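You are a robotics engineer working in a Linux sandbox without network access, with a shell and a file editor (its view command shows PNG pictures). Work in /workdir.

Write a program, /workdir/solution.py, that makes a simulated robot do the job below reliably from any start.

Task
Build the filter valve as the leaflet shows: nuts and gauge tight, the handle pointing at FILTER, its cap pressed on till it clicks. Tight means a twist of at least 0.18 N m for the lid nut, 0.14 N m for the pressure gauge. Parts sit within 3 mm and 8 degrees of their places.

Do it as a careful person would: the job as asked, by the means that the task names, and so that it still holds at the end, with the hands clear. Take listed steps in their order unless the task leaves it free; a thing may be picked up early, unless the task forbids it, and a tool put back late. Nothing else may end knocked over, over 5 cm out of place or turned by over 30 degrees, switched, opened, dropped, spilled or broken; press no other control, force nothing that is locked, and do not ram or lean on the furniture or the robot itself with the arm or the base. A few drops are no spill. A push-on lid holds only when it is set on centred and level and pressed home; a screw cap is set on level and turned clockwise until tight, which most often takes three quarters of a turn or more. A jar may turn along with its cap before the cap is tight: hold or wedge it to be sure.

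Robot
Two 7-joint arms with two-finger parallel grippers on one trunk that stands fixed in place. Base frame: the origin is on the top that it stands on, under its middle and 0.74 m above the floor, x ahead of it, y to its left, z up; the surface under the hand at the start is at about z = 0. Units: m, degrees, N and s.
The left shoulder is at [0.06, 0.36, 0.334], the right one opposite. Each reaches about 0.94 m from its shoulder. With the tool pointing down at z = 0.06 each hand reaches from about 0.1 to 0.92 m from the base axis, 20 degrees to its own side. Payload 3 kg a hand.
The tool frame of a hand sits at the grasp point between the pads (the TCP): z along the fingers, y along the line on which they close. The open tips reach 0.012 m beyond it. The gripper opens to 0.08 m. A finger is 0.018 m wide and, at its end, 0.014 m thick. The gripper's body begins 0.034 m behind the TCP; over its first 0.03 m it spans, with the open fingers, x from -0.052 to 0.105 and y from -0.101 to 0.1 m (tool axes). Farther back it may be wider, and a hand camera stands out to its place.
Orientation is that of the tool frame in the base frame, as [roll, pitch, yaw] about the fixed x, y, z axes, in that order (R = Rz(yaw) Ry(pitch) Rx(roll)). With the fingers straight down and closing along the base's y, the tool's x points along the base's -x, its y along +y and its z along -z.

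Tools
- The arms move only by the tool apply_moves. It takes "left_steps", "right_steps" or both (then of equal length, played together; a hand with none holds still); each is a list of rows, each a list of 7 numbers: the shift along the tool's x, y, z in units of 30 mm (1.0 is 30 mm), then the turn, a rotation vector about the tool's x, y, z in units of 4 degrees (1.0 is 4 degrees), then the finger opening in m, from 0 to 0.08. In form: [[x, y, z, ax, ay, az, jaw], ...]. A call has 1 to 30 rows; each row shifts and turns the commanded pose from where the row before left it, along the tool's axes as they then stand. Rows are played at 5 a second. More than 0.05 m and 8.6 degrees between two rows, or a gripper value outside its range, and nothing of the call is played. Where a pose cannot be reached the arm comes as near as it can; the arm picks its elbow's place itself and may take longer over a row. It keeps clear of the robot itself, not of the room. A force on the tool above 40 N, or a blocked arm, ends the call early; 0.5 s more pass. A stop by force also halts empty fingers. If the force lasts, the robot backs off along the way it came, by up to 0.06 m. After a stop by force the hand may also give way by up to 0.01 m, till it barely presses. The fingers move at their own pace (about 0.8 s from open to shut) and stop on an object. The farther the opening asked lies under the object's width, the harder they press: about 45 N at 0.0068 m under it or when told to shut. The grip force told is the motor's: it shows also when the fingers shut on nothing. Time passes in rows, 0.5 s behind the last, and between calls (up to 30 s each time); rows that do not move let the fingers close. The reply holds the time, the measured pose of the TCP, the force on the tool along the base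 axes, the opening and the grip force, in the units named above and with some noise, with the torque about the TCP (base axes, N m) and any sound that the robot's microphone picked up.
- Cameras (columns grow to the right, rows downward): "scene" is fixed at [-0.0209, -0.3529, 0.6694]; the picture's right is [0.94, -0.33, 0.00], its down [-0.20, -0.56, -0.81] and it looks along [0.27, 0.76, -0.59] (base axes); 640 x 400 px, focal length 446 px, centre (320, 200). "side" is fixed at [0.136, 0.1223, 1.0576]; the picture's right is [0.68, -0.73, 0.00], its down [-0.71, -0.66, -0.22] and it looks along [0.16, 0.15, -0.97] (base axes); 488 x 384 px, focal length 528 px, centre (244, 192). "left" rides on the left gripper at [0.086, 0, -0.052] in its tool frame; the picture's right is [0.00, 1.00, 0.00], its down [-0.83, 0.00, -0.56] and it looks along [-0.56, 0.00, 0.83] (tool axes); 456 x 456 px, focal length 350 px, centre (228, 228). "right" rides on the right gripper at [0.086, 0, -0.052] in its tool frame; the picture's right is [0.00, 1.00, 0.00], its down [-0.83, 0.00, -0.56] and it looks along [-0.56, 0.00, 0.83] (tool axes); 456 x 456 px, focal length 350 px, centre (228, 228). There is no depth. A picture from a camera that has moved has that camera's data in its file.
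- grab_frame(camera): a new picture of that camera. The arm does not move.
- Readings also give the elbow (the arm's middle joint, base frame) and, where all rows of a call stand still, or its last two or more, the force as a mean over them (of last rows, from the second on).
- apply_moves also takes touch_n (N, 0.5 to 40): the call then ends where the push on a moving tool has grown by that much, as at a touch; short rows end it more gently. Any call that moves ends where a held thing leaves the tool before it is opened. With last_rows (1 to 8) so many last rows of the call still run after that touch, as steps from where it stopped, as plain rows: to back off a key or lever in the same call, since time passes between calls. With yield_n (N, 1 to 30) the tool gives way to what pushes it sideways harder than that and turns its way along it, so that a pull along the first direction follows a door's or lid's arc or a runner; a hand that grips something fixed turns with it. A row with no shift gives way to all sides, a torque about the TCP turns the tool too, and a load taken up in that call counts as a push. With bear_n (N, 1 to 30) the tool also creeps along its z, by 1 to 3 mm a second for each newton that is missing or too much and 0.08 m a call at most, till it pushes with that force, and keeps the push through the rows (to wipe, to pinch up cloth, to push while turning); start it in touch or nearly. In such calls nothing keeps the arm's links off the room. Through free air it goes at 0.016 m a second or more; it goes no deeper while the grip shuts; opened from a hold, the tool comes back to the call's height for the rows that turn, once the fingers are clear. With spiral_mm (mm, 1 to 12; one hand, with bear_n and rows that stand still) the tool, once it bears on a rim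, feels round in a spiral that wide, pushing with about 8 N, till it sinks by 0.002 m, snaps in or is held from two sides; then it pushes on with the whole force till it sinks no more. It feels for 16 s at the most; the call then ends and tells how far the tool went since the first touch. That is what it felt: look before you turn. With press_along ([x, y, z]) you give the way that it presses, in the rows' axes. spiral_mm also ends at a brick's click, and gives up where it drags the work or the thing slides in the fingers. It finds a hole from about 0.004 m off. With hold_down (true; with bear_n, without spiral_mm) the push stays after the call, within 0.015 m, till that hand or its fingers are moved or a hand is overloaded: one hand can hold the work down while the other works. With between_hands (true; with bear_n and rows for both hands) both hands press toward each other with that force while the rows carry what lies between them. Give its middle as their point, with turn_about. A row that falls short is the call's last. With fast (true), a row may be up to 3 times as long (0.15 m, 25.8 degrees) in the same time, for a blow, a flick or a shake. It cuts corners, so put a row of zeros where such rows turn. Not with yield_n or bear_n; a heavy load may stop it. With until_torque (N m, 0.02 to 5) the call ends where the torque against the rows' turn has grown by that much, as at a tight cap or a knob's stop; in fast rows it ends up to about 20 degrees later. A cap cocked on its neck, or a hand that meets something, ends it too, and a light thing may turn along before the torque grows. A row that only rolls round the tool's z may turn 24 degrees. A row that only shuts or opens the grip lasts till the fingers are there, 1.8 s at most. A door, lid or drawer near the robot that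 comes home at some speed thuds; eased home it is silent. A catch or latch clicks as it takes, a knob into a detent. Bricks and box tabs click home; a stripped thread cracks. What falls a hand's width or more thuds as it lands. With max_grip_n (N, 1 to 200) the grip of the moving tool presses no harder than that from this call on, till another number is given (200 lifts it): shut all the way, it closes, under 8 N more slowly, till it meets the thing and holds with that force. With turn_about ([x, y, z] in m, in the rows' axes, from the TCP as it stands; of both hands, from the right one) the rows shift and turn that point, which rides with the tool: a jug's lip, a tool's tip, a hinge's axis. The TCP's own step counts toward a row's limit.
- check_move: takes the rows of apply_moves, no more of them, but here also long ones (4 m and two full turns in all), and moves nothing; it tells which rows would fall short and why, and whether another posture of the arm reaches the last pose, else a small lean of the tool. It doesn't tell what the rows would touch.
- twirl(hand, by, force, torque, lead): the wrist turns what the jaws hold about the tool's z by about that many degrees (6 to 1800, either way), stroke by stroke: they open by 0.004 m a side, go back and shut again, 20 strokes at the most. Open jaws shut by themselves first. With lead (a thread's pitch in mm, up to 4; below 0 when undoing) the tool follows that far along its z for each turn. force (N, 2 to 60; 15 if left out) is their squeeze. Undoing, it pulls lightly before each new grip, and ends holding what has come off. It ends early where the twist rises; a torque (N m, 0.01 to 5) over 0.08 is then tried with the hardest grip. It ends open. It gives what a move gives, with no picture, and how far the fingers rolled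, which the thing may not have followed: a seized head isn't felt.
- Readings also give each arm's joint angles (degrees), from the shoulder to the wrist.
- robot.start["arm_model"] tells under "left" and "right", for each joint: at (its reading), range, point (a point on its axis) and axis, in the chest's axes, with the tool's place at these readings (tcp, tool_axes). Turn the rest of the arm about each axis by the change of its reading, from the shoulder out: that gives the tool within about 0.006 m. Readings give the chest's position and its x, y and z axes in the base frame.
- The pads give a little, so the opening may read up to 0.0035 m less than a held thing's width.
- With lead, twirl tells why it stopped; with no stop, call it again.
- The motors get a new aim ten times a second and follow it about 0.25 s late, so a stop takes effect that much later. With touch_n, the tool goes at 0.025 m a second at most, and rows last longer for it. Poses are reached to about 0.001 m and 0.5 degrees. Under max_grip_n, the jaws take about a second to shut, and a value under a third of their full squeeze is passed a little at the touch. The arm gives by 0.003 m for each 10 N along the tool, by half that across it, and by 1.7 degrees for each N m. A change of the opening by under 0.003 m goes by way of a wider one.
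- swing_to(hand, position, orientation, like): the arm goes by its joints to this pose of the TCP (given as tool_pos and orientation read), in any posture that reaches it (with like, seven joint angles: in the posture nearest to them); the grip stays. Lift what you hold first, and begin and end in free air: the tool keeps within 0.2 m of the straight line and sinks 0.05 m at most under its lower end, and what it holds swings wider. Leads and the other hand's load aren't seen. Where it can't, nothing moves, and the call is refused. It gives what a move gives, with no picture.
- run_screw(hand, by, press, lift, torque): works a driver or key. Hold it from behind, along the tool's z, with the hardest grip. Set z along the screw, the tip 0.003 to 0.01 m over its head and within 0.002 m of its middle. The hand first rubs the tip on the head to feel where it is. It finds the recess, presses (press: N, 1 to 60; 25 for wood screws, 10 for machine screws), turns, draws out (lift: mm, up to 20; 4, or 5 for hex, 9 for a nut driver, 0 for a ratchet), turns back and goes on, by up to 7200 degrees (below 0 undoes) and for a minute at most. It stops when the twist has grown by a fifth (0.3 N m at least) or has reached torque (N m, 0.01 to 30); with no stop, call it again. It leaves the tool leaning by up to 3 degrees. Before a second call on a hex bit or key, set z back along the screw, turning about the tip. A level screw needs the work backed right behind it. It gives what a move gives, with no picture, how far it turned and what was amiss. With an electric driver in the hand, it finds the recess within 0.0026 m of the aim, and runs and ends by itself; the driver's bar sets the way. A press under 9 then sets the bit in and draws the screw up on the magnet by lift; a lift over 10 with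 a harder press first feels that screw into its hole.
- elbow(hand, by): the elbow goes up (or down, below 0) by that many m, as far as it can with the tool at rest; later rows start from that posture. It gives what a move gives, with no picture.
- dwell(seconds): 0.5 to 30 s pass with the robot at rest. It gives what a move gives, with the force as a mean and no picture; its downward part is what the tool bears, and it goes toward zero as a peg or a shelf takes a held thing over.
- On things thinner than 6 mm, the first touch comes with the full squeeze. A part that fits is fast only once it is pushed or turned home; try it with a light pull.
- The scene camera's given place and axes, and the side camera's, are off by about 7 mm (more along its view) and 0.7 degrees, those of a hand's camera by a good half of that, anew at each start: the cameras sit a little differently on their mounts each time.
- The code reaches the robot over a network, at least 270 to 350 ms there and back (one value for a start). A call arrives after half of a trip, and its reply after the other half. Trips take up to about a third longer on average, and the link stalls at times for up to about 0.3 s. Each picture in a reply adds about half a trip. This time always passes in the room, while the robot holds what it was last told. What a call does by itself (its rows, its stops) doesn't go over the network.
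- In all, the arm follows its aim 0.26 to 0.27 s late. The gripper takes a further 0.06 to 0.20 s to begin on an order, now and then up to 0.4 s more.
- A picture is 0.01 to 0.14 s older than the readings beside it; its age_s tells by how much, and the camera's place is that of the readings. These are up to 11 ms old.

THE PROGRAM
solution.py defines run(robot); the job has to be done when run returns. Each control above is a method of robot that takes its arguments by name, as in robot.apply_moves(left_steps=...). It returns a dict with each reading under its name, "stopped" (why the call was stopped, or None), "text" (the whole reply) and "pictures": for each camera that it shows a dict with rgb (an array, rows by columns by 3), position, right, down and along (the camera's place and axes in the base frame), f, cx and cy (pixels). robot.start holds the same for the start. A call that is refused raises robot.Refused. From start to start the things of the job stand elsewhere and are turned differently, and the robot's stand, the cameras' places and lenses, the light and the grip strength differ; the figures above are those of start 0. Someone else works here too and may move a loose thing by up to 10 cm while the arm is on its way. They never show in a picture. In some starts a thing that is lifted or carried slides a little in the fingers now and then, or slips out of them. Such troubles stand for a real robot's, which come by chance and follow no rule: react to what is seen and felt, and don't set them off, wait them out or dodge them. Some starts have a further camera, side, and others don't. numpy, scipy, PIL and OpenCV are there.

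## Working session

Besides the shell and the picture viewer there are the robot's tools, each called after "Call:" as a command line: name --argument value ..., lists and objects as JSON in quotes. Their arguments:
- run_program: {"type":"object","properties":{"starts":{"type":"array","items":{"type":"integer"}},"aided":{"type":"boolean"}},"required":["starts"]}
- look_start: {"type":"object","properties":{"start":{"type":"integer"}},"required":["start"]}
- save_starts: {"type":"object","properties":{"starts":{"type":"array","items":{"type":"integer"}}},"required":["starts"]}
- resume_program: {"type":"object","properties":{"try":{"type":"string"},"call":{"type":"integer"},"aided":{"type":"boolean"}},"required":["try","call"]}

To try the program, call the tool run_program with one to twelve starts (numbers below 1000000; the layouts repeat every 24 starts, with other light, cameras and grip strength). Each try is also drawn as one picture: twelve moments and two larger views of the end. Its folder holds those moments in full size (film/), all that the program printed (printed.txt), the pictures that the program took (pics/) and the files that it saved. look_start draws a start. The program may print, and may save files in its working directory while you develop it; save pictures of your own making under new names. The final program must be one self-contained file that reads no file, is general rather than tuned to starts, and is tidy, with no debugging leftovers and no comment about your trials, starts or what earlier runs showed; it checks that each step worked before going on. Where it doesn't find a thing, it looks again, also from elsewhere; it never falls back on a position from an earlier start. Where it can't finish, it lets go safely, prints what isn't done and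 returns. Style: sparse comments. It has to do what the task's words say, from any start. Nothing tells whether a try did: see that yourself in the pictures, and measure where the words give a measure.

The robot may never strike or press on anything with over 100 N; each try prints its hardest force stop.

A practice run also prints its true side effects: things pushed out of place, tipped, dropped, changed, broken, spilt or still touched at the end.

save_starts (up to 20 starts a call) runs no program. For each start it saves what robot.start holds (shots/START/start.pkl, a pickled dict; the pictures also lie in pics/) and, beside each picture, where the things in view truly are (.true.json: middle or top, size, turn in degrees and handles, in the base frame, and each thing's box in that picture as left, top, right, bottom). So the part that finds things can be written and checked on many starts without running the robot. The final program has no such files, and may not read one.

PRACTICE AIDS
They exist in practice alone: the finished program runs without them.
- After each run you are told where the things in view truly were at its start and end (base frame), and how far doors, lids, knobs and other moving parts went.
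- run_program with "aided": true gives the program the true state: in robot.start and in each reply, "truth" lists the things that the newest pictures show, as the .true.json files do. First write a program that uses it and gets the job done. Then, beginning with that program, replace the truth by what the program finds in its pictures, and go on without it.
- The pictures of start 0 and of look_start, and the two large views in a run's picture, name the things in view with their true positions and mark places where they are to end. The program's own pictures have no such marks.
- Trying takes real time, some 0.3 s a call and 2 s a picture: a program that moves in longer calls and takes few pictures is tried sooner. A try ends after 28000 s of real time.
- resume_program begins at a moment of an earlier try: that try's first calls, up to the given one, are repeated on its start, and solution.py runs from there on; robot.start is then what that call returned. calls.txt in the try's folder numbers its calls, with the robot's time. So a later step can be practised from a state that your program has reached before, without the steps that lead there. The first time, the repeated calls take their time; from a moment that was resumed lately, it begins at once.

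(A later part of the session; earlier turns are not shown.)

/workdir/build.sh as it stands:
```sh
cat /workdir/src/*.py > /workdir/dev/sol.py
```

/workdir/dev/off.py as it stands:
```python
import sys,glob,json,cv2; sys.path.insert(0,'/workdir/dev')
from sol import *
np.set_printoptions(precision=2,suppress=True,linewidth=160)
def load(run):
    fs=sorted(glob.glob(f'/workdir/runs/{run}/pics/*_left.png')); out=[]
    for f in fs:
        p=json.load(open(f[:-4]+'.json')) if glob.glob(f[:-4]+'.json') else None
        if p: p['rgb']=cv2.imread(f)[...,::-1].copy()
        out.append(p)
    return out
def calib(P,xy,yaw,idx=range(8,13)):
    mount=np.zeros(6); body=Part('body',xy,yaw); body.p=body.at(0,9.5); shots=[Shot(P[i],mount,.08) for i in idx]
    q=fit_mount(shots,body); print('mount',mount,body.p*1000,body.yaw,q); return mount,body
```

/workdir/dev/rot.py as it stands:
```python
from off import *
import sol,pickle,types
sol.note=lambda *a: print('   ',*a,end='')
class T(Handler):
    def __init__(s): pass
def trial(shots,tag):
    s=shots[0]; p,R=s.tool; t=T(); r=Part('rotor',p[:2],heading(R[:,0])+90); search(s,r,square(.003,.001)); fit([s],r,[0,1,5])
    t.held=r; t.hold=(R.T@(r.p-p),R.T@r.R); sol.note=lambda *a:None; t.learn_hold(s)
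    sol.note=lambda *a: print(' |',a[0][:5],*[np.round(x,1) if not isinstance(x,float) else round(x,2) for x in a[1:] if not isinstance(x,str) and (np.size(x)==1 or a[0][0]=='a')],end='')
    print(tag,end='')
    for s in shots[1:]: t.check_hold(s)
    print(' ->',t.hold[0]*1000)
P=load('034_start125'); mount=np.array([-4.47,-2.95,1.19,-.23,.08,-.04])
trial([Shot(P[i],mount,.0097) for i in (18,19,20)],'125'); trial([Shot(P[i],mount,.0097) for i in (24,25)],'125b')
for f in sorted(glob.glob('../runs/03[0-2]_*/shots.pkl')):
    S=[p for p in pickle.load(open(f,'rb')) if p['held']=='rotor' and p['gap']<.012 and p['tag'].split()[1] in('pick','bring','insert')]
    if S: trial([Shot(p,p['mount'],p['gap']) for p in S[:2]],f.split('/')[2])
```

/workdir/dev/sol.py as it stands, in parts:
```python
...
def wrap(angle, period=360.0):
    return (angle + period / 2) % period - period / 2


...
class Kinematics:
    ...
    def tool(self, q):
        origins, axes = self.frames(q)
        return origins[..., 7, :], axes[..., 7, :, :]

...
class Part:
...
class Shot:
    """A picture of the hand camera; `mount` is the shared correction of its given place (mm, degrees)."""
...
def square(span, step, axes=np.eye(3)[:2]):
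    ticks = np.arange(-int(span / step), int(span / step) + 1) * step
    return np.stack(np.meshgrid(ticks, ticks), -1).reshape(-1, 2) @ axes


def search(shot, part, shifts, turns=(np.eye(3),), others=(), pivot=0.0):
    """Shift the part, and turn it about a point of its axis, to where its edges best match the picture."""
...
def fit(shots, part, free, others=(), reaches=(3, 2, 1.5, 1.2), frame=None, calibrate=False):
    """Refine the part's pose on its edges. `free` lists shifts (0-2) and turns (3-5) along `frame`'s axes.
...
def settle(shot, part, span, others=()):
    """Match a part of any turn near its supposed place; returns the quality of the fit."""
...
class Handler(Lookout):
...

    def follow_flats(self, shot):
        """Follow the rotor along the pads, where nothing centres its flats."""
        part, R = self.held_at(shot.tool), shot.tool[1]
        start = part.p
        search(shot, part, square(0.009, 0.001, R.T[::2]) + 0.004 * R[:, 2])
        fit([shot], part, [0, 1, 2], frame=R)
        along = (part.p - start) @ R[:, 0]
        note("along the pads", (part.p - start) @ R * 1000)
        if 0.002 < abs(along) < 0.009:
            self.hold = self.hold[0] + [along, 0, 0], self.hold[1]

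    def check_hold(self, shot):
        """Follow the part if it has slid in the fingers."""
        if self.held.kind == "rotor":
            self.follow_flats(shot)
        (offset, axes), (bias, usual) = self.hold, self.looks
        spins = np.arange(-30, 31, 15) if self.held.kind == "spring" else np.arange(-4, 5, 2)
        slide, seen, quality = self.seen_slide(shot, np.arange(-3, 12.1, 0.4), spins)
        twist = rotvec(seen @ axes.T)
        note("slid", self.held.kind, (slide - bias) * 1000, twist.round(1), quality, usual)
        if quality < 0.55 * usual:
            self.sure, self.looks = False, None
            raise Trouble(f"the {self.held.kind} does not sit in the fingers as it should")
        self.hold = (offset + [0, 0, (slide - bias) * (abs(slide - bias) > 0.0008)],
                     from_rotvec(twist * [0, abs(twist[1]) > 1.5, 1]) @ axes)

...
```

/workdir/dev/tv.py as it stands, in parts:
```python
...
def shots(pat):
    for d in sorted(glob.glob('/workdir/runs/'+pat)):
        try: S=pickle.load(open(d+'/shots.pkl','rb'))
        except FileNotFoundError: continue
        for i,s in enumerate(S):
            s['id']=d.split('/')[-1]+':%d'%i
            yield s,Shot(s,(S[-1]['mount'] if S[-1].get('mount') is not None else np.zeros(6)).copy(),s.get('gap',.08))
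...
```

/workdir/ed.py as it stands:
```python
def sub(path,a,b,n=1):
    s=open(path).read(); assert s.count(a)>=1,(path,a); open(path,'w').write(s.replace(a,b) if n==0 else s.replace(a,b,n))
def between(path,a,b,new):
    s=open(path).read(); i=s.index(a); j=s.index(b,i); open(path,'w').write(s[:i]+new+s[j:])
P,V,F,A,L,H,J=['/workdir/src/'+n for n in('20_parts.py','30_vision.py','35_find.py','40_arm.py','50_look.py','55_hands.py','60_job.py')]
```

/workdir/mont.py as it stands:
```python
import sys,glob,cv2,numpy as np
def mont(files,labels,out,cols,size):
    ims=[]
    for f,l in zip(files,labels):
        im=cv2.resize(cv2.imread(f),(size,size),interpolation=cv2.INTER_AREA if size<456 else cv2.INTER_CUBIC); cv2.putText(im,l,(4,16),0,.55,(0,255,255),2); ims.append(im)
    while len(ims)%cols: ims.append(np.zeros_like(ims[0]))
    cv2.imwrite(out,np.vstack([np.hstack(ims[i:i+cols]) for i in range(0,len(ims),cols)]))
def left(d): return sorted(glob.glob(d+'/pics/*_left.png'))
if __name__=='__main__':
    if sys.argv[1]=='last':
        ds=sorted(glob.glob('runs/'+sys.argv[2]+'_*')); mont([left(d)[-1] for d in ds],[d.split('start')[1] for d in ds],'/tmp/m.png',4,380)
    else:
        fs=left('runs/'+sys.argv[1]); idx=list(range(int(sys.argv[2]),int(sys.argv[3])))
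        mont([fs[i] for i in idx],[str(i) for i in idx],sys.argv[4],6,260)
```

```bash
cd /workdir/dev; sed -i 's/    for s in shots\[1:\]: t.check_hold(s)/    for s in shots[1:]:\n        try: t.check_hold(s)\n        except Trouble: print(" TROUBLE",end=""); break/' rot.py; OMP_NUM_THREADS=1 python rot.py | tail -n +4; grep -a "slid rotor\|hold rotor" ../runs/030_start57/log.txt | cut -c1-100
```

```text
030_start57 | along [ 1.6  0.  -0.8] | slid 0.46 0.29 0.56 TROUBLE -> [-0.45  0.1  88.91]
030_start63 | along [ 2.1 -0.1  6.4] | slid 6.49 0.48 0.59 -> [ 2.33 -0.16 94.58]
030_start71 | along [ 0.  -0.1 -0.3] | slid -0.16 0.52 0.46 -> [-0.08  0.09 87.39]
032_start100 | along [-0.2  0.   0.2] | slid -0.09 0.55 0.66 -> [-1.13  0.04 88.99]
032_start102 | along [-0.1 -0.2  4.3] | slid 4.2 0.57 0.57 -> [ 2.04  0.31 92.4 ]
032_start103 | along [ 2.7 -0.1 -2.8] | slid -2.67 0.47 0.53 -> [ 2.48  0.21 85.2 ]
032_start107 | along [-0.2  0.   0. ] | slid -0.08 0.59 0.56 -> [ 1.43  0.32 88.42]
032_start108 | along [ 0.3 -0.  -0.2] | slid 0.38 0.45 0.54 -> [ 0.81 -0.04 88.32]
032_start109 | along [-0.2 -0.1 -0. ] | slid -0.21 0.52 0.55 -> [ 0.62 -0.04 87.27]
032_start116 | along [-0.6  0.1  0.5] | slid -0.2 0.59 0.57 -> [ 0.39 -0.46 88.28]
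032_start96 | along [ 0.2 -0.  -0.5] | slid -0.0 0.42 0.5 -> [-0.65  0.34 87.66]
032_start98 | along [ 2.1 -0.1 -2.4] | slid -2.17 0.37 0.58 -> [ 2.49 -0.32 85.47]
032_start99 | along [ 0.1 -0.2  6.5] | slid 6.57 0.52 0.61 -> [-0.61 -0.02 93.99]
#93/17 hold rotor [-0.766 -0.148 88.6] seen 0.487 [0 0 -0.2] 0.548
#116/23 hold rotor [0.841 -0.148 88.0] seen 0.48 [-0 -0 -0.6] 0.527
#124/24 slid rotor -0.132 [0 -0 0.2] 0.557 0.527
```

```bash
cd /workdir; cat > e.py <<'EOF'
from ed import *
between(H,'    def follow_flats','    def check_hold','')
sub(H,'''        if self.held.kind == "rotor":
            self.follow_flats(shot)
''','')
EOF
python e.py; sh build.sh; diff -r src src_v34; cd dev; cat > rot2.py <<'EOF'
from off import *
import pickle
def test(s,true,tag):
    p,R=s.tool; r=Part('rotor',p[:2],true); search(s,r,square(.03,.001)); fit([s],r,[0,1]); xy=r.p
    c=Part('rotor',xy,true); q=settle(s,c,.009); err=wrap(c.yaw-true,180)
    u=Part('rotor',c.p,true); qu=fit([s],u,u.freedom); new=wrap((u.yaw if qu>q else c.yaw)-true,180)
    kept=0; ws=range(20,170,10)
    for w in ws:
        c=Part('rotor',xy,true+w); q2=settle(s,c,.009); u=Part('rotor',c.p,true+w)
        kept+=fit([s],u,u.freedom)>q2 and abs(wrap(u.yaw-true,180))>10 and abs(wrap(c.yaw-true,180))<10
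    print(tag,f'old err {err:.0f} new err {new:.0f} q {q:.2f} {qu:.2f}; wrong prior wins {kept}/{len(ws)}')
P=load('034_start139'); mount=np.array([1.3,2.37,1.48,-.13,.15,-.63])
for i in (18,19,20): test(Shot(P[i],mount,.08),40.5,f'139/{i}')
for f in sorted(glob.glob('../runs/032_*/shots.pkl')):
    for p in pickle.load(open(f,'rb')):
        if p['tag'].split()[1]=='aim_at' and p['truth']:
            s=Shot(p,p['mount'],p['gap']); t=[t for t in p['truth'] if t['name']=='valve rotor' and t['centre'][2]<.06 and np.linalg.norm(np.array(t['centre'][:2])-s.tool[0][:2])<.03]
            if t: test(s,t[0]['yaw'],f.split('/')[2])
EOF
OMP_NUM_THREADS=1 timeout 550 python rot2.py
```

```text
diff -r src/55_hands.py src_v34/55_hands.py
92,98c92,93
<         place, yaw, shot = part.p, part.yaw, self.arm.shot()
<         quality = settle(shot, part, 0.009, [self.body])
<         if part.kind == "rotor":
<             # Its sectors show only faintly, so the turn known so far is tried as well.
<             unturned = Part(part.kind, part.p, yaw)
<             if fit([shot], unturned, unturned.freedom, [self.body]) > quality:
<                 part.R = unturned.R
---
>         place, yaw = part.p, part.yaw
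>         quality = settle(self.arm.shot(), part, 0.009, [self.body])
diff -r src/60_job.py src_v34/60_job.py
192c192
< PITCH, SWEEP, TRIES = 1.25, 90, 12
---
> PITCH, SWEEP, TRIES = 1.25, 90, 8
139/18 old err 0 new err 0 q 0.62 0.62; wrong prior wins 0/15
139/19 old err 0 new err 0 q 0.70 0.70; wrong prior wins 0/15
139/20 old err -0 new err -0 q 0.61 0.61; wrong prior wins 0/15
032_start100 old err 1 new err 1 q 0.62 0.62; wrong prior wins 0/15
032_start100 old err -0 new err -0 q 0.64 0.63; wrong prior wins 0/15
032_start102 old err -55 new err -55 q 0.61 0.61; wrong prior wins 0/15
032_start103 old err 0 new err 0 q 0.56 0.55; wrong prior wins 0/15
032_start107 old err -0 new err -0 q 0.55 0.55; wrong prior wins 0/15
032_start108 old err 1 new err 1 q 0.61 0.61; wrong prior wins 0/15
032_start109 old err 0 new err 0 q 0.56 0.56; wrong prior wins 0/15
032_start116 old err -0 new err -0 q 0.70 0.71; wrong prior wins 0/15
032_start116 old err -0 new err -0 q 0.62 0.62; wrong prior wins 0/15
032_start96 old err 0 new err 0 q 0.57 0.57; wrong prior wins 0/15
032_start98 old err 0 new err 0 q 0.63 0.63; wrong prior wins 0/15
032_start99 old err -1 new err -1 q 0.62 0.62; wrong prior wins 0/15
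032_start99 old err -0 new err -0 q 0.67 0.67; wrong prior wins 0/15
```

```bash
cd /workdir; python final.py; cp solution.py final_b.py; diff final_a.py final_b.py | grep -c '^[<>]'; grep -n "open(\|pickle\|import os\|truth" solution.py; cd dev; OMP_NUM_THREADS=1 timeout 400 python kfake.py 21 2>&1 | tail -2 | cut -c1-200
```

```text
2188 lines; longest 125 ; over 125: 0
11
                              ^^^^^^^^^^^^^^
AttributeError: 'NoneType' object has no attribute 'mount'
```

Call:
run_program --starts '[128,141,142,143,170,199,227,253,308,411]' --aided false

```text
start 128: the program ran to its end; ended at 1738 s after 856 calls; force stops 0; side effects: none; picture: runs/035_start128/film.png
truly, at the start (base frame, m): filter valve body middle [0.366, 0.585, 0.041], turned -88.0 degrees; spider gasket middle [0.265, 0.414, 0.009], turned -84.0 degrees; valve rotor middle [0.171, 0.179, 0.05], turned -69.0 degrees; spring seat middle [0.361, 0.783, 0.004], turned 115.0 degrees; spring seat middle [0.192, 0.604, 0.004], turned -53.0 degrees; valve spring middle [0.433, 0.452, 0.01], turned -15.0 degrees; valve lid middle [0.367, 0.181, 0.028], turned 109.0 degrees; thrust collar middle [0.065, 0.475, 0.004], turned -89.0 degrees; valve handle middle [0.52, 0.464, 0.009], turned -176.0 degrees; lid nut middle [0.381, 0.443, 0.008], turned -76.0 degrees; lid nut middle [0.51, 0.338, 0.008], turned -74.0 degrees; lid nut middle [0.407, 0.391, 0.008], turned -175.0 degrees; lid nut middle [0.391, 0.348, 0.008], turned -79.0 degrees; stem cap middle [0.206, 0.527, 0.006], turned 96.0 degrees; pressure gauge middle [0.445, 0.777, 0.015], turned 92.0 degrees; carton of backwash hose middle [0.655, -0.05, 0.04], turned -92.0 degrees
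truly, at the end (base frame, m): filter valve body middle [0.436, 0.225, 0.041], turned 134.0 degrees; spring seat middle [0.429, 0.218, 0.104], turned -2.0 degrees; spring seat middle [0.429, 0.218, 0.077], turned -41.0 degrees; valve spring middle [0.431, 0.219, 0.09], turned 136.0 degrees; valve lid middle [0.426, 0.214, 0.088], turned 134.0 degrees; thrust collar middle [0.429, 0.218, 0.12], turned 135.0 degrees; valve handle middle [0.41, 0.199, 0.133], turned 135.0 degrees; lid nut middle [0.418, 0.289, 0.082], turned 169.0 degrees; lid nut middle [0.357, 0.214, 0.082], turned -31.0 degrees; lid nut middle [0.421, 0.147, 0.082], turned -19.0 degrees; lid nut middle [0.499, 0.204, 0.082], turned 175.0 degrees; stem cap middle [0.429, 0.218, 0.149], turned -163.0 degrees; pressure gauge middle [0.502, 0.289, 0.077], turned 31.0 degrees; yellow brush ring middle [0.26, -0.75, 0.009], turned -35.0 degrees; filter valve leaflet middle [0.66, 0.381, 0.133], turned -90.0 degrees; blue brush ring middle [0.36, -0.75, 0.009], turned -46.0 degrees
Trying again, because the gasket did not go into its place.
Trying again, because the rotor has been turned.
Trying again, because the rotor has been turned.
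Trying again, because the nut has been moved.
Trying again, because the body slipped out of the fingers.
Nut 4 is tight at 0.27 N m.
Nut 3 is tight at 0.27 N m.
Nut 2 is tight at 0.26 N m.
Nut 1 is tight at 0.30 N m.
Gauge is tight at 0.21 N m.
Trying again, because the handle did not go into its place.
The cap has clicked.
The filter valve is built.

start 141: the program ran to its end; ended at 1531 s after 732 calls; force stops 0; side effects: none; picture: runs/035_start141/film.png
truly, at the start (base frame, m): filter valve body middle [0.347, 0.678, 0.041], turned -89.0 degrees; spider gasket middle [0.269, 0.472, 0.009], turned -74.0 degrees; valve rotor middle [0.258, 0.324, 0.05], turned -97.0 degrees; spring seat middle [0.14, 0.631, 0.004], turned 96.0 degrees; spring seat middle [0.412, 0.87, 0.004], turned -56.0 degrees; valve spring middle [0.093, 0.577, 0.01], turned 67.0 degrees; valve lid middle [0.424, 0.265, 0.028], turned -5.0 degrees; thrust collar middle [0.528, 0.459, 0.004], turned 3.0 degrees; valve handle middle [0.524, 0.582, 0.009], turned -13.0 degrees; lid nut middle [0.369, 0.518, 0.008], turned -106.0 degrees; lid nut middle [0.419, 0.38, 0.008], turned 145.0 degrees; lid nut middle [0.459, 0.547, 0.008], turned -176.0 degrees; lid nut middle [0.465, 0.465, 0.008], turned -96.0 degrees; stem cap middle [0.241, 0.806, 0.006], turned -102.0 degrees; pressure gauge middle [0.52, 0.695, 0.015], turned -63.0 degrees; carton of backwash hose middle [0.655, 0.05, 0.04], turned -92.0 degrees
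truly, at the end (base frame, m): filter valve body middle [0.367, 0.109, 0.041], turned 149.0 degrees; spider gasket middle [0.362, 0.101, 0.053], turned 77.0 degrees; valve rotor middle [0.362, 0.101, 0.099], turned -31.0 degrees; spring seat middle [0.362, 0.101, 0.104], turned 74.0 degrees; spring seat middle [0.362, 0.101, 0.077], turned 179.0 degrees; valve lid middle [0.36, 0.098, 0.088], turned 149.0 degrees; thrust collar middle [0.362, 0.101, 0.12], turned 12.0 degrees; valve handle middle [0.349, 0.078, 0.133], turned 149.0 degrees; lid nut middle [0.334, 0.167, 0.082], turned 163.0 degrees; lid nut middle [0.294, 0.078, 0.082], turned -58.0 degrees; lid nut middle [0.434, 0.106, 0.082], turned -56.0 degrees; lid nut middle [0.373, 0.03, 0.082], turned 83.0 degrees; stem cap middle [0.362, 0.101, 0.149], turned 128.0 degrees; pressure gauge middle [0.415, 0.189, 0.077], turned -137.0 degrees; filter valve leaflet middle [0.664, 0.472, 0.133], turned -90.0 degrees; yellow brush ring middle [0.26, -0.65, 0.009], turned -35.0 degrees
Nut 4 is tight at 0.26 N m.
Nut 3 is tight at 0.31 N m.
Nut 2 is tight at 0.27 N m.
Nut 1 is tight at 0.29 N m.
Gauge is tight at 0.22 N m.
The cap has clicked.
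The filter valve is built.

start 142: the program ran to its end; ended at 2108 s after 1025 calls; force stops 0; side effects: none; picture: runs/035_start142/film.png
truly, at the start (base frame, m): filter valve body middle [0.31, 0.635, 0.041], turned -86.0 degrees; spider gasket middle [0.208, 0.454, 0.009], turned 76.0 degrees; valve rotor middle [0.156, 0.175, 0.05], turned 149.0 degrees; spring seat middle [0.15, 0.695, 0.004], turned 164.0 degrees; spring seat middle [0.237, 0.795, 0.004], turned 150.0 degrees; valve spring middle [0.06, 0.484, 0.01], turned 126.0 degrees; valve lid middle [0.349, 0.188, 0.028], turned 161.0 degrees; thrust collar middle [0.174, 0.291, 0.004], turned 78.0 degrees; valve handle middle [0.463, 0.486, 0.009], turned -179.0 degrees; lid nut middle [0.387, 0.428, 0.008], turned -85.0 degrees; lid nut middle [0.349, 0.473, 0.008], turned -97.0 degrees; lid nut middle [0.405, 0.498, 0.008], turned -34.0 degrees; lid nut middle [0.398, 0.346, 0.008], turned -111.0 degrees; stem cap middle [0.037, 0.666, 0.006], turned -70.0 degrees; pressure gauge middle [0.403, 0.776, 0.015], turned -104.0 degrees; carton of backwash hose middle [0.605, 0.0, 0.04], turned -92.0 degrees
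truly, at the end (base frame, m): filter valve body middle [0.299, 0.049, 0.041], turned 165.0 degrees; spider gasket middle [0.297, 0.04, 0.053], turned -124.0 degrees; spring seat middle [0.297, 0.04, 0.104], turned 41.0 degrees; valve spring middle [0.296, 0.041, 0.09], turned 34.0 degrees; valve lid middle [0.295, 0.036, 0.088], turned 165.0 degrees; thrust collar middle [0.296, 0.04, 0.12], turned 74.0 degrees; valve handle middle [0.291, 0.014, 0.133], turned 167.0 degrees; lid nut middle [0.327, -0.025, 0.082], turned 117.0 degrees; lid nut middle [0.365, 0.064, 0.082], turned 11.0 degrees; lid nut middle [0.251, 0.095, 0.082], turned -161.0 degrees; lid nut middle [0.238, -0.001, 0.082], turned 91.0 degrees; stem cap middle [0.296, 0.04, 0.149], turned -60.0 degrees; pressure gauge middle [0.324, 0.138, 0.077], turned 166.0 degrees; filter valve leaflet middle [0.604, 0.456, 0.133], turned -93.0 degrees; blue brush ring middle [0.31, -0.7, 0.009], turned -46.0 degrees; yellow brush ring middle [0.21, -0.7, 0.009], turned -35.0 degrees
Trying again, because a part slipped out of the fingers.
Trying again, because the fingers met something.
Trying again, because the fingers met something.
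Trying again, because the fingers met something.
Trying again, because the fingers met something.
Trying again, because the fingers met something.
Trying again, because the fingers met something.
Trying again, because the fingers met something.
Trying again, because the fingers met something.
Trying again, because the gasket slipped out of the fingers.
Nut 4 is tight at 0.30 N m.
Nut 3 is tight at 0.27 N m.
Nut 2 is tight at 0.33 N m.
Nut 1 is tight at 0.34 N m.
Gauge is tight at 0.22 N m.
The cap has clicked.
The filter valve is built.

start 143: the program ran to its end; ended at 1797 s after 862 calls; force stops 0; side effects: none; picture: runs/035_start143/film.png
truly, at the start (base frame, m): filter valve body middle [0.236, 0.17, 0.041], turned 170.0 degrees; spider gasket middle [-0.019, -0.134, 0.009], turned 96.0 degrees; valve rotor middle [0.193, -0.345, 0.05], turned 162.0 degrees; spring seat middle [0.148, -0.007, 0.004], turned 76.0 degrees; spring seat middle [0.21, -0.155, 0.004], turned 139.0 degrees; valve spring middle [0.246, 0.009, 0.01], turned -30.0 degrees; valve lid middle [0.36, -0.318, 0.028], turned -8.0 degrees; thrust collar middle [0.211, -0.084, 0.004], turned -42.0 degrees; valve handle middle [0.402, -0.07, 0.009], turned 160.0 degrees; lid nut middle [0.323, -0.015, 0.008], turned -100.0 degrees; lid nut middle [0.13, -0.21, 0.008], turned 40.0 degrees; lid nut middle [0.291, -0.105, 0.008], turned -66.0 degrees; lid nut middle [0.306, -0.163, 0.008], turned -114.0 degrees; stem cap middle [0.084, -0.123, 0.006], turned -107.0 degrees; pressure gauge middle [0.399, 0.162, 0.015], turned 82.0 degrees; filter valve leaflet middle [0.564, -0.1, 0.133], turned -90.0 degrees
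truly, at the end (base frame, m): filter valve body middle [0.324, 0.127, 0.041], turned -146.0 degrees; spider gasket middle [0.33, 0.12, 0.053], turned -147.0 degrees; valve rotor middle [0.33, 0.12, 0.099], turned 34.0 degrees; spring seat middle [0.33, 0.119, 0.077], turned 155.0 degrees; spring seat middle [0.33, 0.119, 0.104], turned -97.0 degrees; valve spring middle [0.33, 0.119, 0.09], turned -97.0 degrees; valve lid middle [0.331, 0.117, 0.088], turned -146.0 degrees; thrust collar middle [0.33, 0.12, 0.12], turned 59.0 degrees; valve handle middle [0.345, 0.097, 0.133], turned -147.0 degrees; lid nut middle [0.258, 0.121, 0.082], turned -163.0 degrees; lid nut middle [0.322, 0.048, 0.082], turned -53.0 degrees; lid nut middle [0.355, 0.187, 0.082], turned -145.0 degrees; lid nut middle [0.399, 0.1, 0.082], turned -138.0 degrees; stem cap middle [0.33, 0.12, 0.149], turned -47.0 degrees; pressure gauge middle [0.273, 0.204, 0.077], turned -166.0 degrees; blue brush ring middle [0.26, -0.75, 0.009], turned -57.0 degrees
Trying again, because the lid has been moved.
Trying again, because no way for the arm to get there.
Nut 4 is tight at 0.25 N m.
Nut 3 is tight at 0.26 N m.
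Nut 2 is tight at 0.31 N m.
Nut 1 is tight at 0.25 N m.
Gauge is tight at 0.21 N m.
Trying again, because the handle cannot be reached.
The cap has clicked.
The filter valve is built.

start 170: the program ran to its end; ended at 1632 s after 776 calls; force stops 0; side effects: none; picture: runs/035_start170/film.png
truly, at the start (base frame, m): filter valve body middle [0.356, 0.275, 0.041], turned -87.0 degrees; spider gasket middle [0.275, 0.095, 0.009], turned -70.0 degrees; valve rotor middle [0.246, -0.128, 0.05], turned -40.0 degrees; spring seat middle [0.523, 0.288, 0.004], turned -11.0 degrees; spring seat middle [0.313, 0.444, 0.004], turned -168.0 degrees; valve spring middle [0.063, 0.123, 0.01], turned -32.0 degrees; valve lid middle [0.431, -0.203, 0.028], turned -7.0 degrees; thrust collar middle [0.141, 0.134, 0.004], turned -83.0 degrees; valve handle middle [0.517, 0.152, 0.009], turned -172.0 degrees; lid nut middle [0.377, 0.129, 0.008], turned 109.0 degrees; lid nut middle [0.485, 0.032, 0.008], turned -89.0 degrees; lid nut middle [0.391, 0.074, 0.008], turned -77.0 degrees; lid nut middle [0.479, -0.034, 0.008], turned 83.0 degrees; stem cap middle [0.169, 0.307, 0.006], turned -151.0 degrees; pressure gauge middle [0.404, 0.495, 0.015], turned 173.0 degrees; carton of filter cartridges middle [0.655, 0.51, 0.06], turned -87.0 degrees
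truly, at the end (base frame, m): filter valve body middle [0.25, 0.0, 0.041], turned 175.0 degrees; spider gasket middle [0.249, -0.009, 0.053], turned -113.0 degrees; valve rotor middle [0.249, -0.009, 0.099], turned -3.0 degrees; spring seat middle [0.249, -0.009, 0.104], turned -108.0 degrees; spring seat middle [0.249, -0.009, 0.077], turned -167.0 degrees; valve spring middle [0.248, -0.009, 0.09], turned 2.0 degrees; valve lid middle [0.248, -0.013, 0.088], turned 175.0 degrees; thrust collar middle [0.249, -0.009, 0.12], turned 162.0 degrees; valve handle middle [0.247, -0.036, 0.133], turned 176.0 degrees; lid nut middle [0.194, 0.037, 0.082], turned 44.0 degrees; lid nut middle [0.29, -0.069, 0.082], turned 84.0 degrees; lid nut middle [0.311, 0.026, 0.082], turned 128.0 degrees; lid nut middle [0.198, -0.06, 0.082], turned -77.0 degrees; stem cap middle [0.249, -0.009, 0.149], turned 71.0 degrees; pressure gauge middle [0.258, 0.092, 0.077], turned 158.0 degrees; carton of filter cartridges middle [0.655, 0.51, 0.06], turned -87.0 degrees
Trying again, because the nut has been moved.
Nut 4 is tight at 0.30 N m.
Nut 3 is tight at 0.26 N m.
Nut 2 is tight at 0.26 N m.
Nut 1 is tight at 0.32 N m.
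Gauge is tight at 0.29 N m.
Trying again, because the handle cannot be reached.
The cap has clicked.
The filter valve is built.

start 199: the program ran to its end; ended at 1559 s after 741 calls; force stops 0; side effects: none; picture: runs/035_start199/film.png
truly, at the start (base frame, m): filter valve body middle [0.345, 0.599, 0.041], turned -74.0 degrees; spider gasket middle [0.202, 0.398, 0.009], turned -84.0 degrees; valve rotor middle [0.167, 0.084, 0.05], turned 144.0 degrees; spring seat middle [0.502, 0.777, 0.004], turned -91.0 degrees; spring seat middle [0.218, 0.231, 0.004], turned 65.0 degrees; valve spring middle [0.512, 0.559, 0.01], turned 89.0 degrees; valve lid middle [0.439, 0.174, 0.028], turned -95.0 degrees; thrust collar middle [0.316, 0.278, 0.004], turned 130.0 degrees; valve handle middle [0.511, 0.334, 0.009], turned -174.0 degrees; lid nut middle [0.336, 0.432, 0.008], turned -94.0 degrees; lid nut middle [0.323, 0.373, 0.008], turned -109.0 degrees; lid nut middle [0.447, 0.44, 0.008], turned -66.0 degrees; lid nut middle [0.398, 0.299, 0.008], turned -87.0 degrees; stem cap middle [0.125, 0.542, 0.006], turned 42.0 degrees; pressure gauge middle [0.507, 0.65, 0.015], turned -72.0 degrees; filter valve leaflet middle [0.649, 0.385, 0.133], turned -90.0 degrees
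truly, at the end (base frame, m): filter valve body middle [0.364, 0.113, 0.041], turned 150.0 degrees; spider gasket middle [0.359, 0.104, 0.053], turned -138.0 degrees; valve rotor middle [0.359, 0.104, 0.099], turned 151.0 degrees; spring seat middle [0.359, 0.105, 0.077], turned 133.0 degrees; spring seat middle [0.359, 0.105, 0.104], turned -71.0 degrees; valve spring middle [0.359, 0.104, 0.09], turned -20.0 degrees; valve lid middle [0.357, 0.101, 0.088], turned 150.0 degrees; thrust collar middle [0.359, 0.105, 0.12], turned -21.0 degrees; valve handle middle [0.345, 0.081, 0.133], turned 150.0 degrees; lid nut middle [0.329, 0.17, 0.082], turned 157.0 degrees; lid nut middle [0.372, 0.034, 0.082], turned -167.0 degrees; lid nut middle [0.431, 0.111, 0.082], turned 160.0 degrees; lid nut middle [0.292, 0.08, 0.082], turned 10.0 degrees; stem cap middle [0.359, 0.104, 0.149], turned 53.0 degrees; pressure gauge middle [0.411, 0.193, 0.077], turned -152.0 degrees; yellow brush ring middle [0.26, -0.75, 0.009], turned -35.0 degrees
Trying again, because the rotor has been moved.
Trying again, because the rotor has been turned.
Nut 4 is tight at 0.25 N m.
Nut 3 is tight at 0.30 N m.
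Nut 2 is tight at 0.29 N m.
Nut 1 is tight at 0.27 N m.
Gauge is tight at 0.23 N m.
The cap has clicked.
The filter valve is built.

start 227: the program ran to its end; ended at 1622 s after 779 calls; force stops 0; side effects: none; picture: runs/035_start227/film.png
truly, at the start (base frame, m): filter valve body middle [0.371, 0.27, 0.041], turned -90.0 degrees; spider gasket middle [0.261, 0.081, 0.009], turned -142.0 degrees; valve rotor middle [0.197, -0.09, 0.05], turned 10.0 degrees; spring seat middle [0.292, 0.434, 0.004], turned 45.0 degrees; spring seat middle [0.221, 0.388, 0.004], turned 51.0 degrees; valve spring middle [0.395, -0.039, 0.01], turned -19.0 degrees; valve lid middle [0.463, -0.175, 0.028], turned 179.0 degrees; thrust collar middle [0.128, 0.072, 0.004], turned -80.0 degrees; valve handle middle [0.516, 0.143, 0.009], turned 172.0 degrees; lid nut middle [0.384, 0.142, 0.008], turned 41.0 degrees; lid nut middle [0.391, 0.093, 0.008], turned -97.0 degrees; lid nut middle [0.445, 0.111, 0.008], turned -73.0 degrees; lid nut middle [0.471, -0.009, 0.008], turned -128.0 degrees; stem cap middle [0.121, 0.256, 0.006], turned 106.0 degrees; pressure gauge middle [0.482, 0.432, 0.015], turned 158.0 degrees; filter valve leaflet middle [0.664, 0.1, 0.133], turned -90.0 degrees
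truly, at the end (base frame, m): filter valve body middle [0.249, 0.003, 0.041], turned 174.0 degrees; spider gasket middle [0.248, -0.007, 0.053], turned 174.0 degrees; valve rotor middle [0.247, -0.007, 0.099], turned -6.0 degrees; spring seat middle [0.248, -0.007, 0.077], turned -40.0 degrees; spring seat middle [0.248, -0.007, 0.104], turned 143.0 degrees; valve spring middle [0.248, -0.005, 0.09], turned -153.0 degrees; valve lid middle [0.247, -0.011, 0.088], turned 174.0 degrees; thrust collar middle [0.248, -0.007, 0.12], turned 136.0 degrees; valve handle middle [0.245, -0.034, 0.133], turned 175.0 degrees; lid nut middle [0.288, -0.066, 0.082], turned -67.0 degrees; lid nut middle [0.31, 0.028, 0.082], turned 92.0 degrees; lid nut middle [0.193, 0.04, 0.082], turned 132.0 degrees; lid nut middle [0.196, -0.057, 0.082], turned 80.0 degrees; stem cap middle [0.247, -0.007, 0.149], turned 106.0 degrees; pressure gauge middle [0.258, 0.095, 0.077], turned 123.0 degrees; carton of filter cartridges middle [0.655, 0.51, 0.06], turned -87.0 degrees
Nut 4 is tight at 0.25 N m.
Nut 3 is tight at 0.26 N m.
Nut 2 is tight at 0.25 N m.
Nut 1 is tight at 0.26 N m.
Gauge is tight at 0.22 N m.
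Trying again, because the handle cannot be reached.
The cap has clicked.
The filter valve is built.

start 253: the program ran to its end; ended at 1645 s after 819 calls; force stops 0; side effects: none; picture: runs/035_start253/film.png
truly, at the start (base frame, m): filter valve body middle [0.371, 0.57, 0.041], turned -90.0 degrees; spider gasket middle [0.139, 0.517, 0.009], turned 0.0 degrees; valve rotor middle [0.241, 0.142, 0.05], turned 118.0 degrees; spring seat middle [0.522, 0.674, 0.004], turned 77.0 degrees; spring seat middle [0.348, 0.782, 0.004], turned 32.0 degrees; valve spring middle [0.228, 0.457, 0.01], turned -47.0 degrees; valve lid middle [0.415, 0.206, 0.028], turned 92.0 degrees; thrust collar middle [0.218, 0.368, 0.004], turned -123.0 degrees; valve handle middle [0.524, 0.481, 0.009], turned 169.0 degrees; lid nut middle [0.31, 0.431, 0.008], turned 93.0 degrees; lid nut middle [0.388, 0.443, 0.008], turned -61.0 degrees; lid nut middle [0.464, 0.423, 0.008], turned 166.0 degrees; lid nut middle [0.398, 0.381, 0.008], turned -80.0 degrees; stem cap middle [0.215, 0.738, 0.006], turned 177.0 degrees; pressure gauge middle [0.485, 0.738, 0.015], turned 101.0 degrees; carton of backwash hose middle [0.655, -0.05, 0.04], turned -92.0 degrees
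truly, at the end (base frame, m): filter valve body middle [0.43, 0.224, 0.041], turned 132.0 degrees; spider gasket middle [0.423, 0.218, 0.053], turned -13.0 degrees; valve rotor middle [0.424, 0.218, 0.099], turned -48.0 degrees; spring seat middle [0.424, 0.218, 0.077], turned -53.0 degrees; spring seat middle [0.424, 0.218, 0.104], turned -108.0 degrees; valve spring middle [0.424, 0.219, 0.09], turned -12.0 degrees; valve lid middle [0.42, 0.215, 0.088], turned 132.0 degrees; thrust collar middle [0.424, 0.217, 0.12], turned -33.0 degrees; valve handle middle [0.404, 0.199, 0.133], turned 133.0 degrees; lid nut middle [0.415, 0.289, 0.082], turned -8.0 degrees; lid nut middle [0.351, 0.215, 0.082], turned 76.0 degrees; lid nut middle [0.493, 0.201, 0.082], turned -140.0 degrees; lid nut middle [0.413, 0.146, 0.082], turned 147.0 degrees; stem cap middle [0.424, 0.218, 0.149], turned 46.0 degrees; pressure gauge middle [0.499, 0.286, 0.077], turned 40.0 degrees; yellow brush ring middle [0.26, -0.75, 0.009], turned -35.0 degrees
Nut 4 is tight at 0.31 N m.
Nut 3 is tight at 0.36 N m.
Nut 2 is tight at 0.25 N m.
Nut 1 is tight at 0.29 N m.
Trying again, because the gauge did not go into its place.
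Trying again, because the gauge did not go into its place.
Gauge is tight at 0.23 N m.
The cap has clicked.
The filter valve is built.

start 308: the program ran to its end; ended at 1597 s after 796 calls; force stops 0; side effects: none; picture: runs/035_start308/film.png
truly, at the start (base frame, m): filter valve body middle [0.358, 0.277, 0.041], turned -7.0 degrees; spider gasket middle [0.158, -0.1, 0.009], turned -113.0 degrees; spring seat middle [0.299, 0.011, 0.004], turned -6.0 degrees; spring seat middle [0.309, 0.108, 0.004], turned 126.0 degrees; valve spring middle [0.209, 0.026, 0.01], turned -29.0 degrees; valve lid middle [0.443, -0.192, 0.028], turned -83.0 degrees; thrust collar middle [0.207, 0.147, 0.004], turned -139.0 degrees; valve handle middle [0.507, 0.022, 0.009], turned -176.0 degrees; lid nut middle [0.375, 0.032, 0.008], turned -83.0 degrees; lid nut middle [0.367, -0.062, 0.008], turned -90.0 degrees; lid nut middle [0.412, 0.085, 0.008], turned 128.0 degrees; lid nut middle [0.431, -0.061, 0.008], turned -81.0 degrees; stem cap middle [0.196, 0.271, 0.006], turned -94.0 degrees; pressure gauge middle [0.509, 0.376, 0.015], turned 45.0 degrees; filter valve leaflet middle [0.652, 0.016, 0.133], turned -88.0 degrees; carton of filter cartridges middle [0.655, 0.41, 0.06], turned -87.0 degrees
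truly, at the end (base frame, m): filter valve body middle [0.207, -0.131, 0.041], turned 134.0 degrees; spring seat middle [0.2, -0.137, 0.104], turned -109.0 degrees; spring seat middle [0.2, -0.137, 0.077], turned 14.0 degrees; valve spring middle [0.2, -0.136, 0.09], turned -145.0 degrees; valve lid middle [0.197, -0.14, 0.088], turned 134.0 degrees; thrust collar middle [0.2, -0.137, 0.12], turned 93.0 degrees; valve handle middle [0.18, -0.155, 0.133], turned 134.0 degrees; lid nut middle [0.27, -0.151, 0.082], turned -61.0 degrees; lid nut middle [0.128, -0.142, 0.082], turned 46.0 degrees; lid nut middle [0.189, -0.066, 0.082], turned 106.0 degrees; lid nut middle [0.192, -0.209, 0.082], turned -98.0 degrees; stem cap middle [0.2, -0.137, 0.149], turned 138.0 degrees; pressure gauge middle [0.273, -0.067, 0.077], turned -46.0 degrees; climbing ring middle [0.26, -0.75, 0.008], turned -90.0 degrees; blue brush ring middle [0.36, -0.75, 0.009], turned -24.0 degrees; carton of filter cartridges middle [0.655, 0.41, 0.06], turned -87.0 degrees
Nut 4 is tight at 0.25 N m.
Trying again, because the fingers did not close on the nut as they should.
Nut 3 is tight at 0.25 N m.
Nut 2 is tight at 0.29 N m.
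Nut 1 is tight at 0.25 N m.
Gauge is tight at 0.21 N m.
Trying again, because the handle cannot be reached.
The cap has clicked.
The filter valve is built.

start 411: the program ran to its end; ended at 1646 s after 788 calls; force stops 0; side effects: none; picture: runs/035_start411/film.png
truly, at the start (base frame, m): filter valve body middle [0.321, 0.62, 0.041], turned -90.0 degrees; spider gasket middle [0.216, 0.407, 0.009], turned -63.0 degrees; valve rotor middle [0.166, 0.172, 0.05], turned -49.0 degrees; spring seat middle [0.27, 0.768, 0.004], turned -68.0 degrees; spring seat middle [0.336, 0.769, 0.004], turned 135.0 degrees; valve spring middle [0.463, 0.547, 0.01], turned -14.0 degrees; valve lid middle [0.388, 0.21, 0.028], turned -86.0 degrees; thrust collar middle [0.072, 0.486, 0.004], turned -132.0 degrees; valve handle middle [0.434, 0.42, 0.009], turned -97.0 degrees; lid nut middle [0.321, 0.49, 0.008], turned 99.0 degrees; lid nut middle [0.32, 0.372, 0.008], turned -76.0 degrees; lid nut middle [0.386, 0.477, 0.008], turned -140.0 degrees; lid nut middle [0.322, 0.432, 0.008], turned 112.0 degrees; stem cap middle [0.139, 0.706, 0.006], turned -109.0 degrees; pressure gauge middle [0.47, 0.666, 0.015], turned -42.0 degrees; carton of backwash hose middle [0.605, 0.0, 0.04], turned -92.0 degrees
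truly, at the end (base frame, m): filter valve body middle [0.318, 0.065, 0.041], turned 149.0 degrees; spider gasket middle [0.313, 0.057, 0.053], turned 77.0 degrees; valve rotor middle [0.313, 0.057, 0.099], turned 149.0 degrees; spring seat middle [0.313, 0.057, 0.104], turned 171.0 degrees; spring seat middle [0.313, 0.057, 0.077], turned 13.0 degrees; valve spring middle [0.313, 0.058, 0.09], turned -4.0 degrees; valve lid middle [0.311, 0.053, 0.088], turned 149.0 degrees; thrust collar middle [0.313, 0.057, 0.12], turned 73.0 degrees; valve handle middle [0.301, 0.033, 0.133], turned 154.0 degrees; lid nut middle [0.245, 0.033, 0.082], turned -142.0 degrees; lid nut middle [0.325, -0.014, 0.082], turned 3.0 degrees; lid nut middle [0.284, 0.123, 0.082], turned 100.0 degrees; lid nut middle [0.385, 0.062, 0.082], turned -113.0 degrees; stem cap middle [0.313, 0.057, 0.149], turned 70.0 degrees; pressure gauge middle [0.365, 0.145, 0.077], turned -113.0 degrees; filter valve leaflet middle [0.614, 0.45, 0.133], turned -90.0 degrees
Nut 4 is tight at 0.27 N m.
Nut 3 is tight at 0.32 N m.
Nut 2 is tight at 0.29 N m.
Nut 1 is tight at 0.29 N m.
Gauge is tight at 0.23 N m.
The cap has clicked.
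The filter valve is built.
```

```bash
cd /workdir; (cd dev; OMP_NUM_THREADS=1 timeout 300 python kfake.py 21 2>&1 | tail -9 | cut -c1-150; grep -n "shot\b" kfake.py | head -4 | cut -c1-170); python mont.py last 035; python - <<'EOF'
from mont import *
fs=left('runs/035_start142'); print(len(fs)); idx=list(range(13,67,1))
mont([fs[i] for i in idx],[f'{i} #'+fs[i].split('/')[-1][:4].strip('_') for i in idx],'/tmp/m2.png',9,190)
EOF
```

```text
    p, R = self.aim_at(part, p, R, kind == "handle" or (kind == "rotor" and proper))
           ~~~~~~~~~~~^^^^^^^^^^^^^^^^^^^^^^^^^^^^^^^^^^^^^^^^^^^^^^^^^^^^^^^^^^^^^^
  File "/workdir/dev/sol.py", line 1466, in aim_at
    if fit([shot], unturned, unturned.freedom, [self.body]) > quality:
       ~~~^^^^^^^^^^^^^^^^^^^^^^^^^^^^^^^^^^^^^^^^^^^^^^^^^
  File "/workdir/dev/sol.py", line 482, in fit
    free, mount = list(free), shots[0].mount
                              ^^^^^^^^^^^^^^
AttributeError: 'NoneType' object has no attribute 'mount'
15:    for a in(A,J.helper): a.shut=0; a.was=False; a.play=lambda s,a=a,**k:play(s,a); a.shot=lambda:None
136
```

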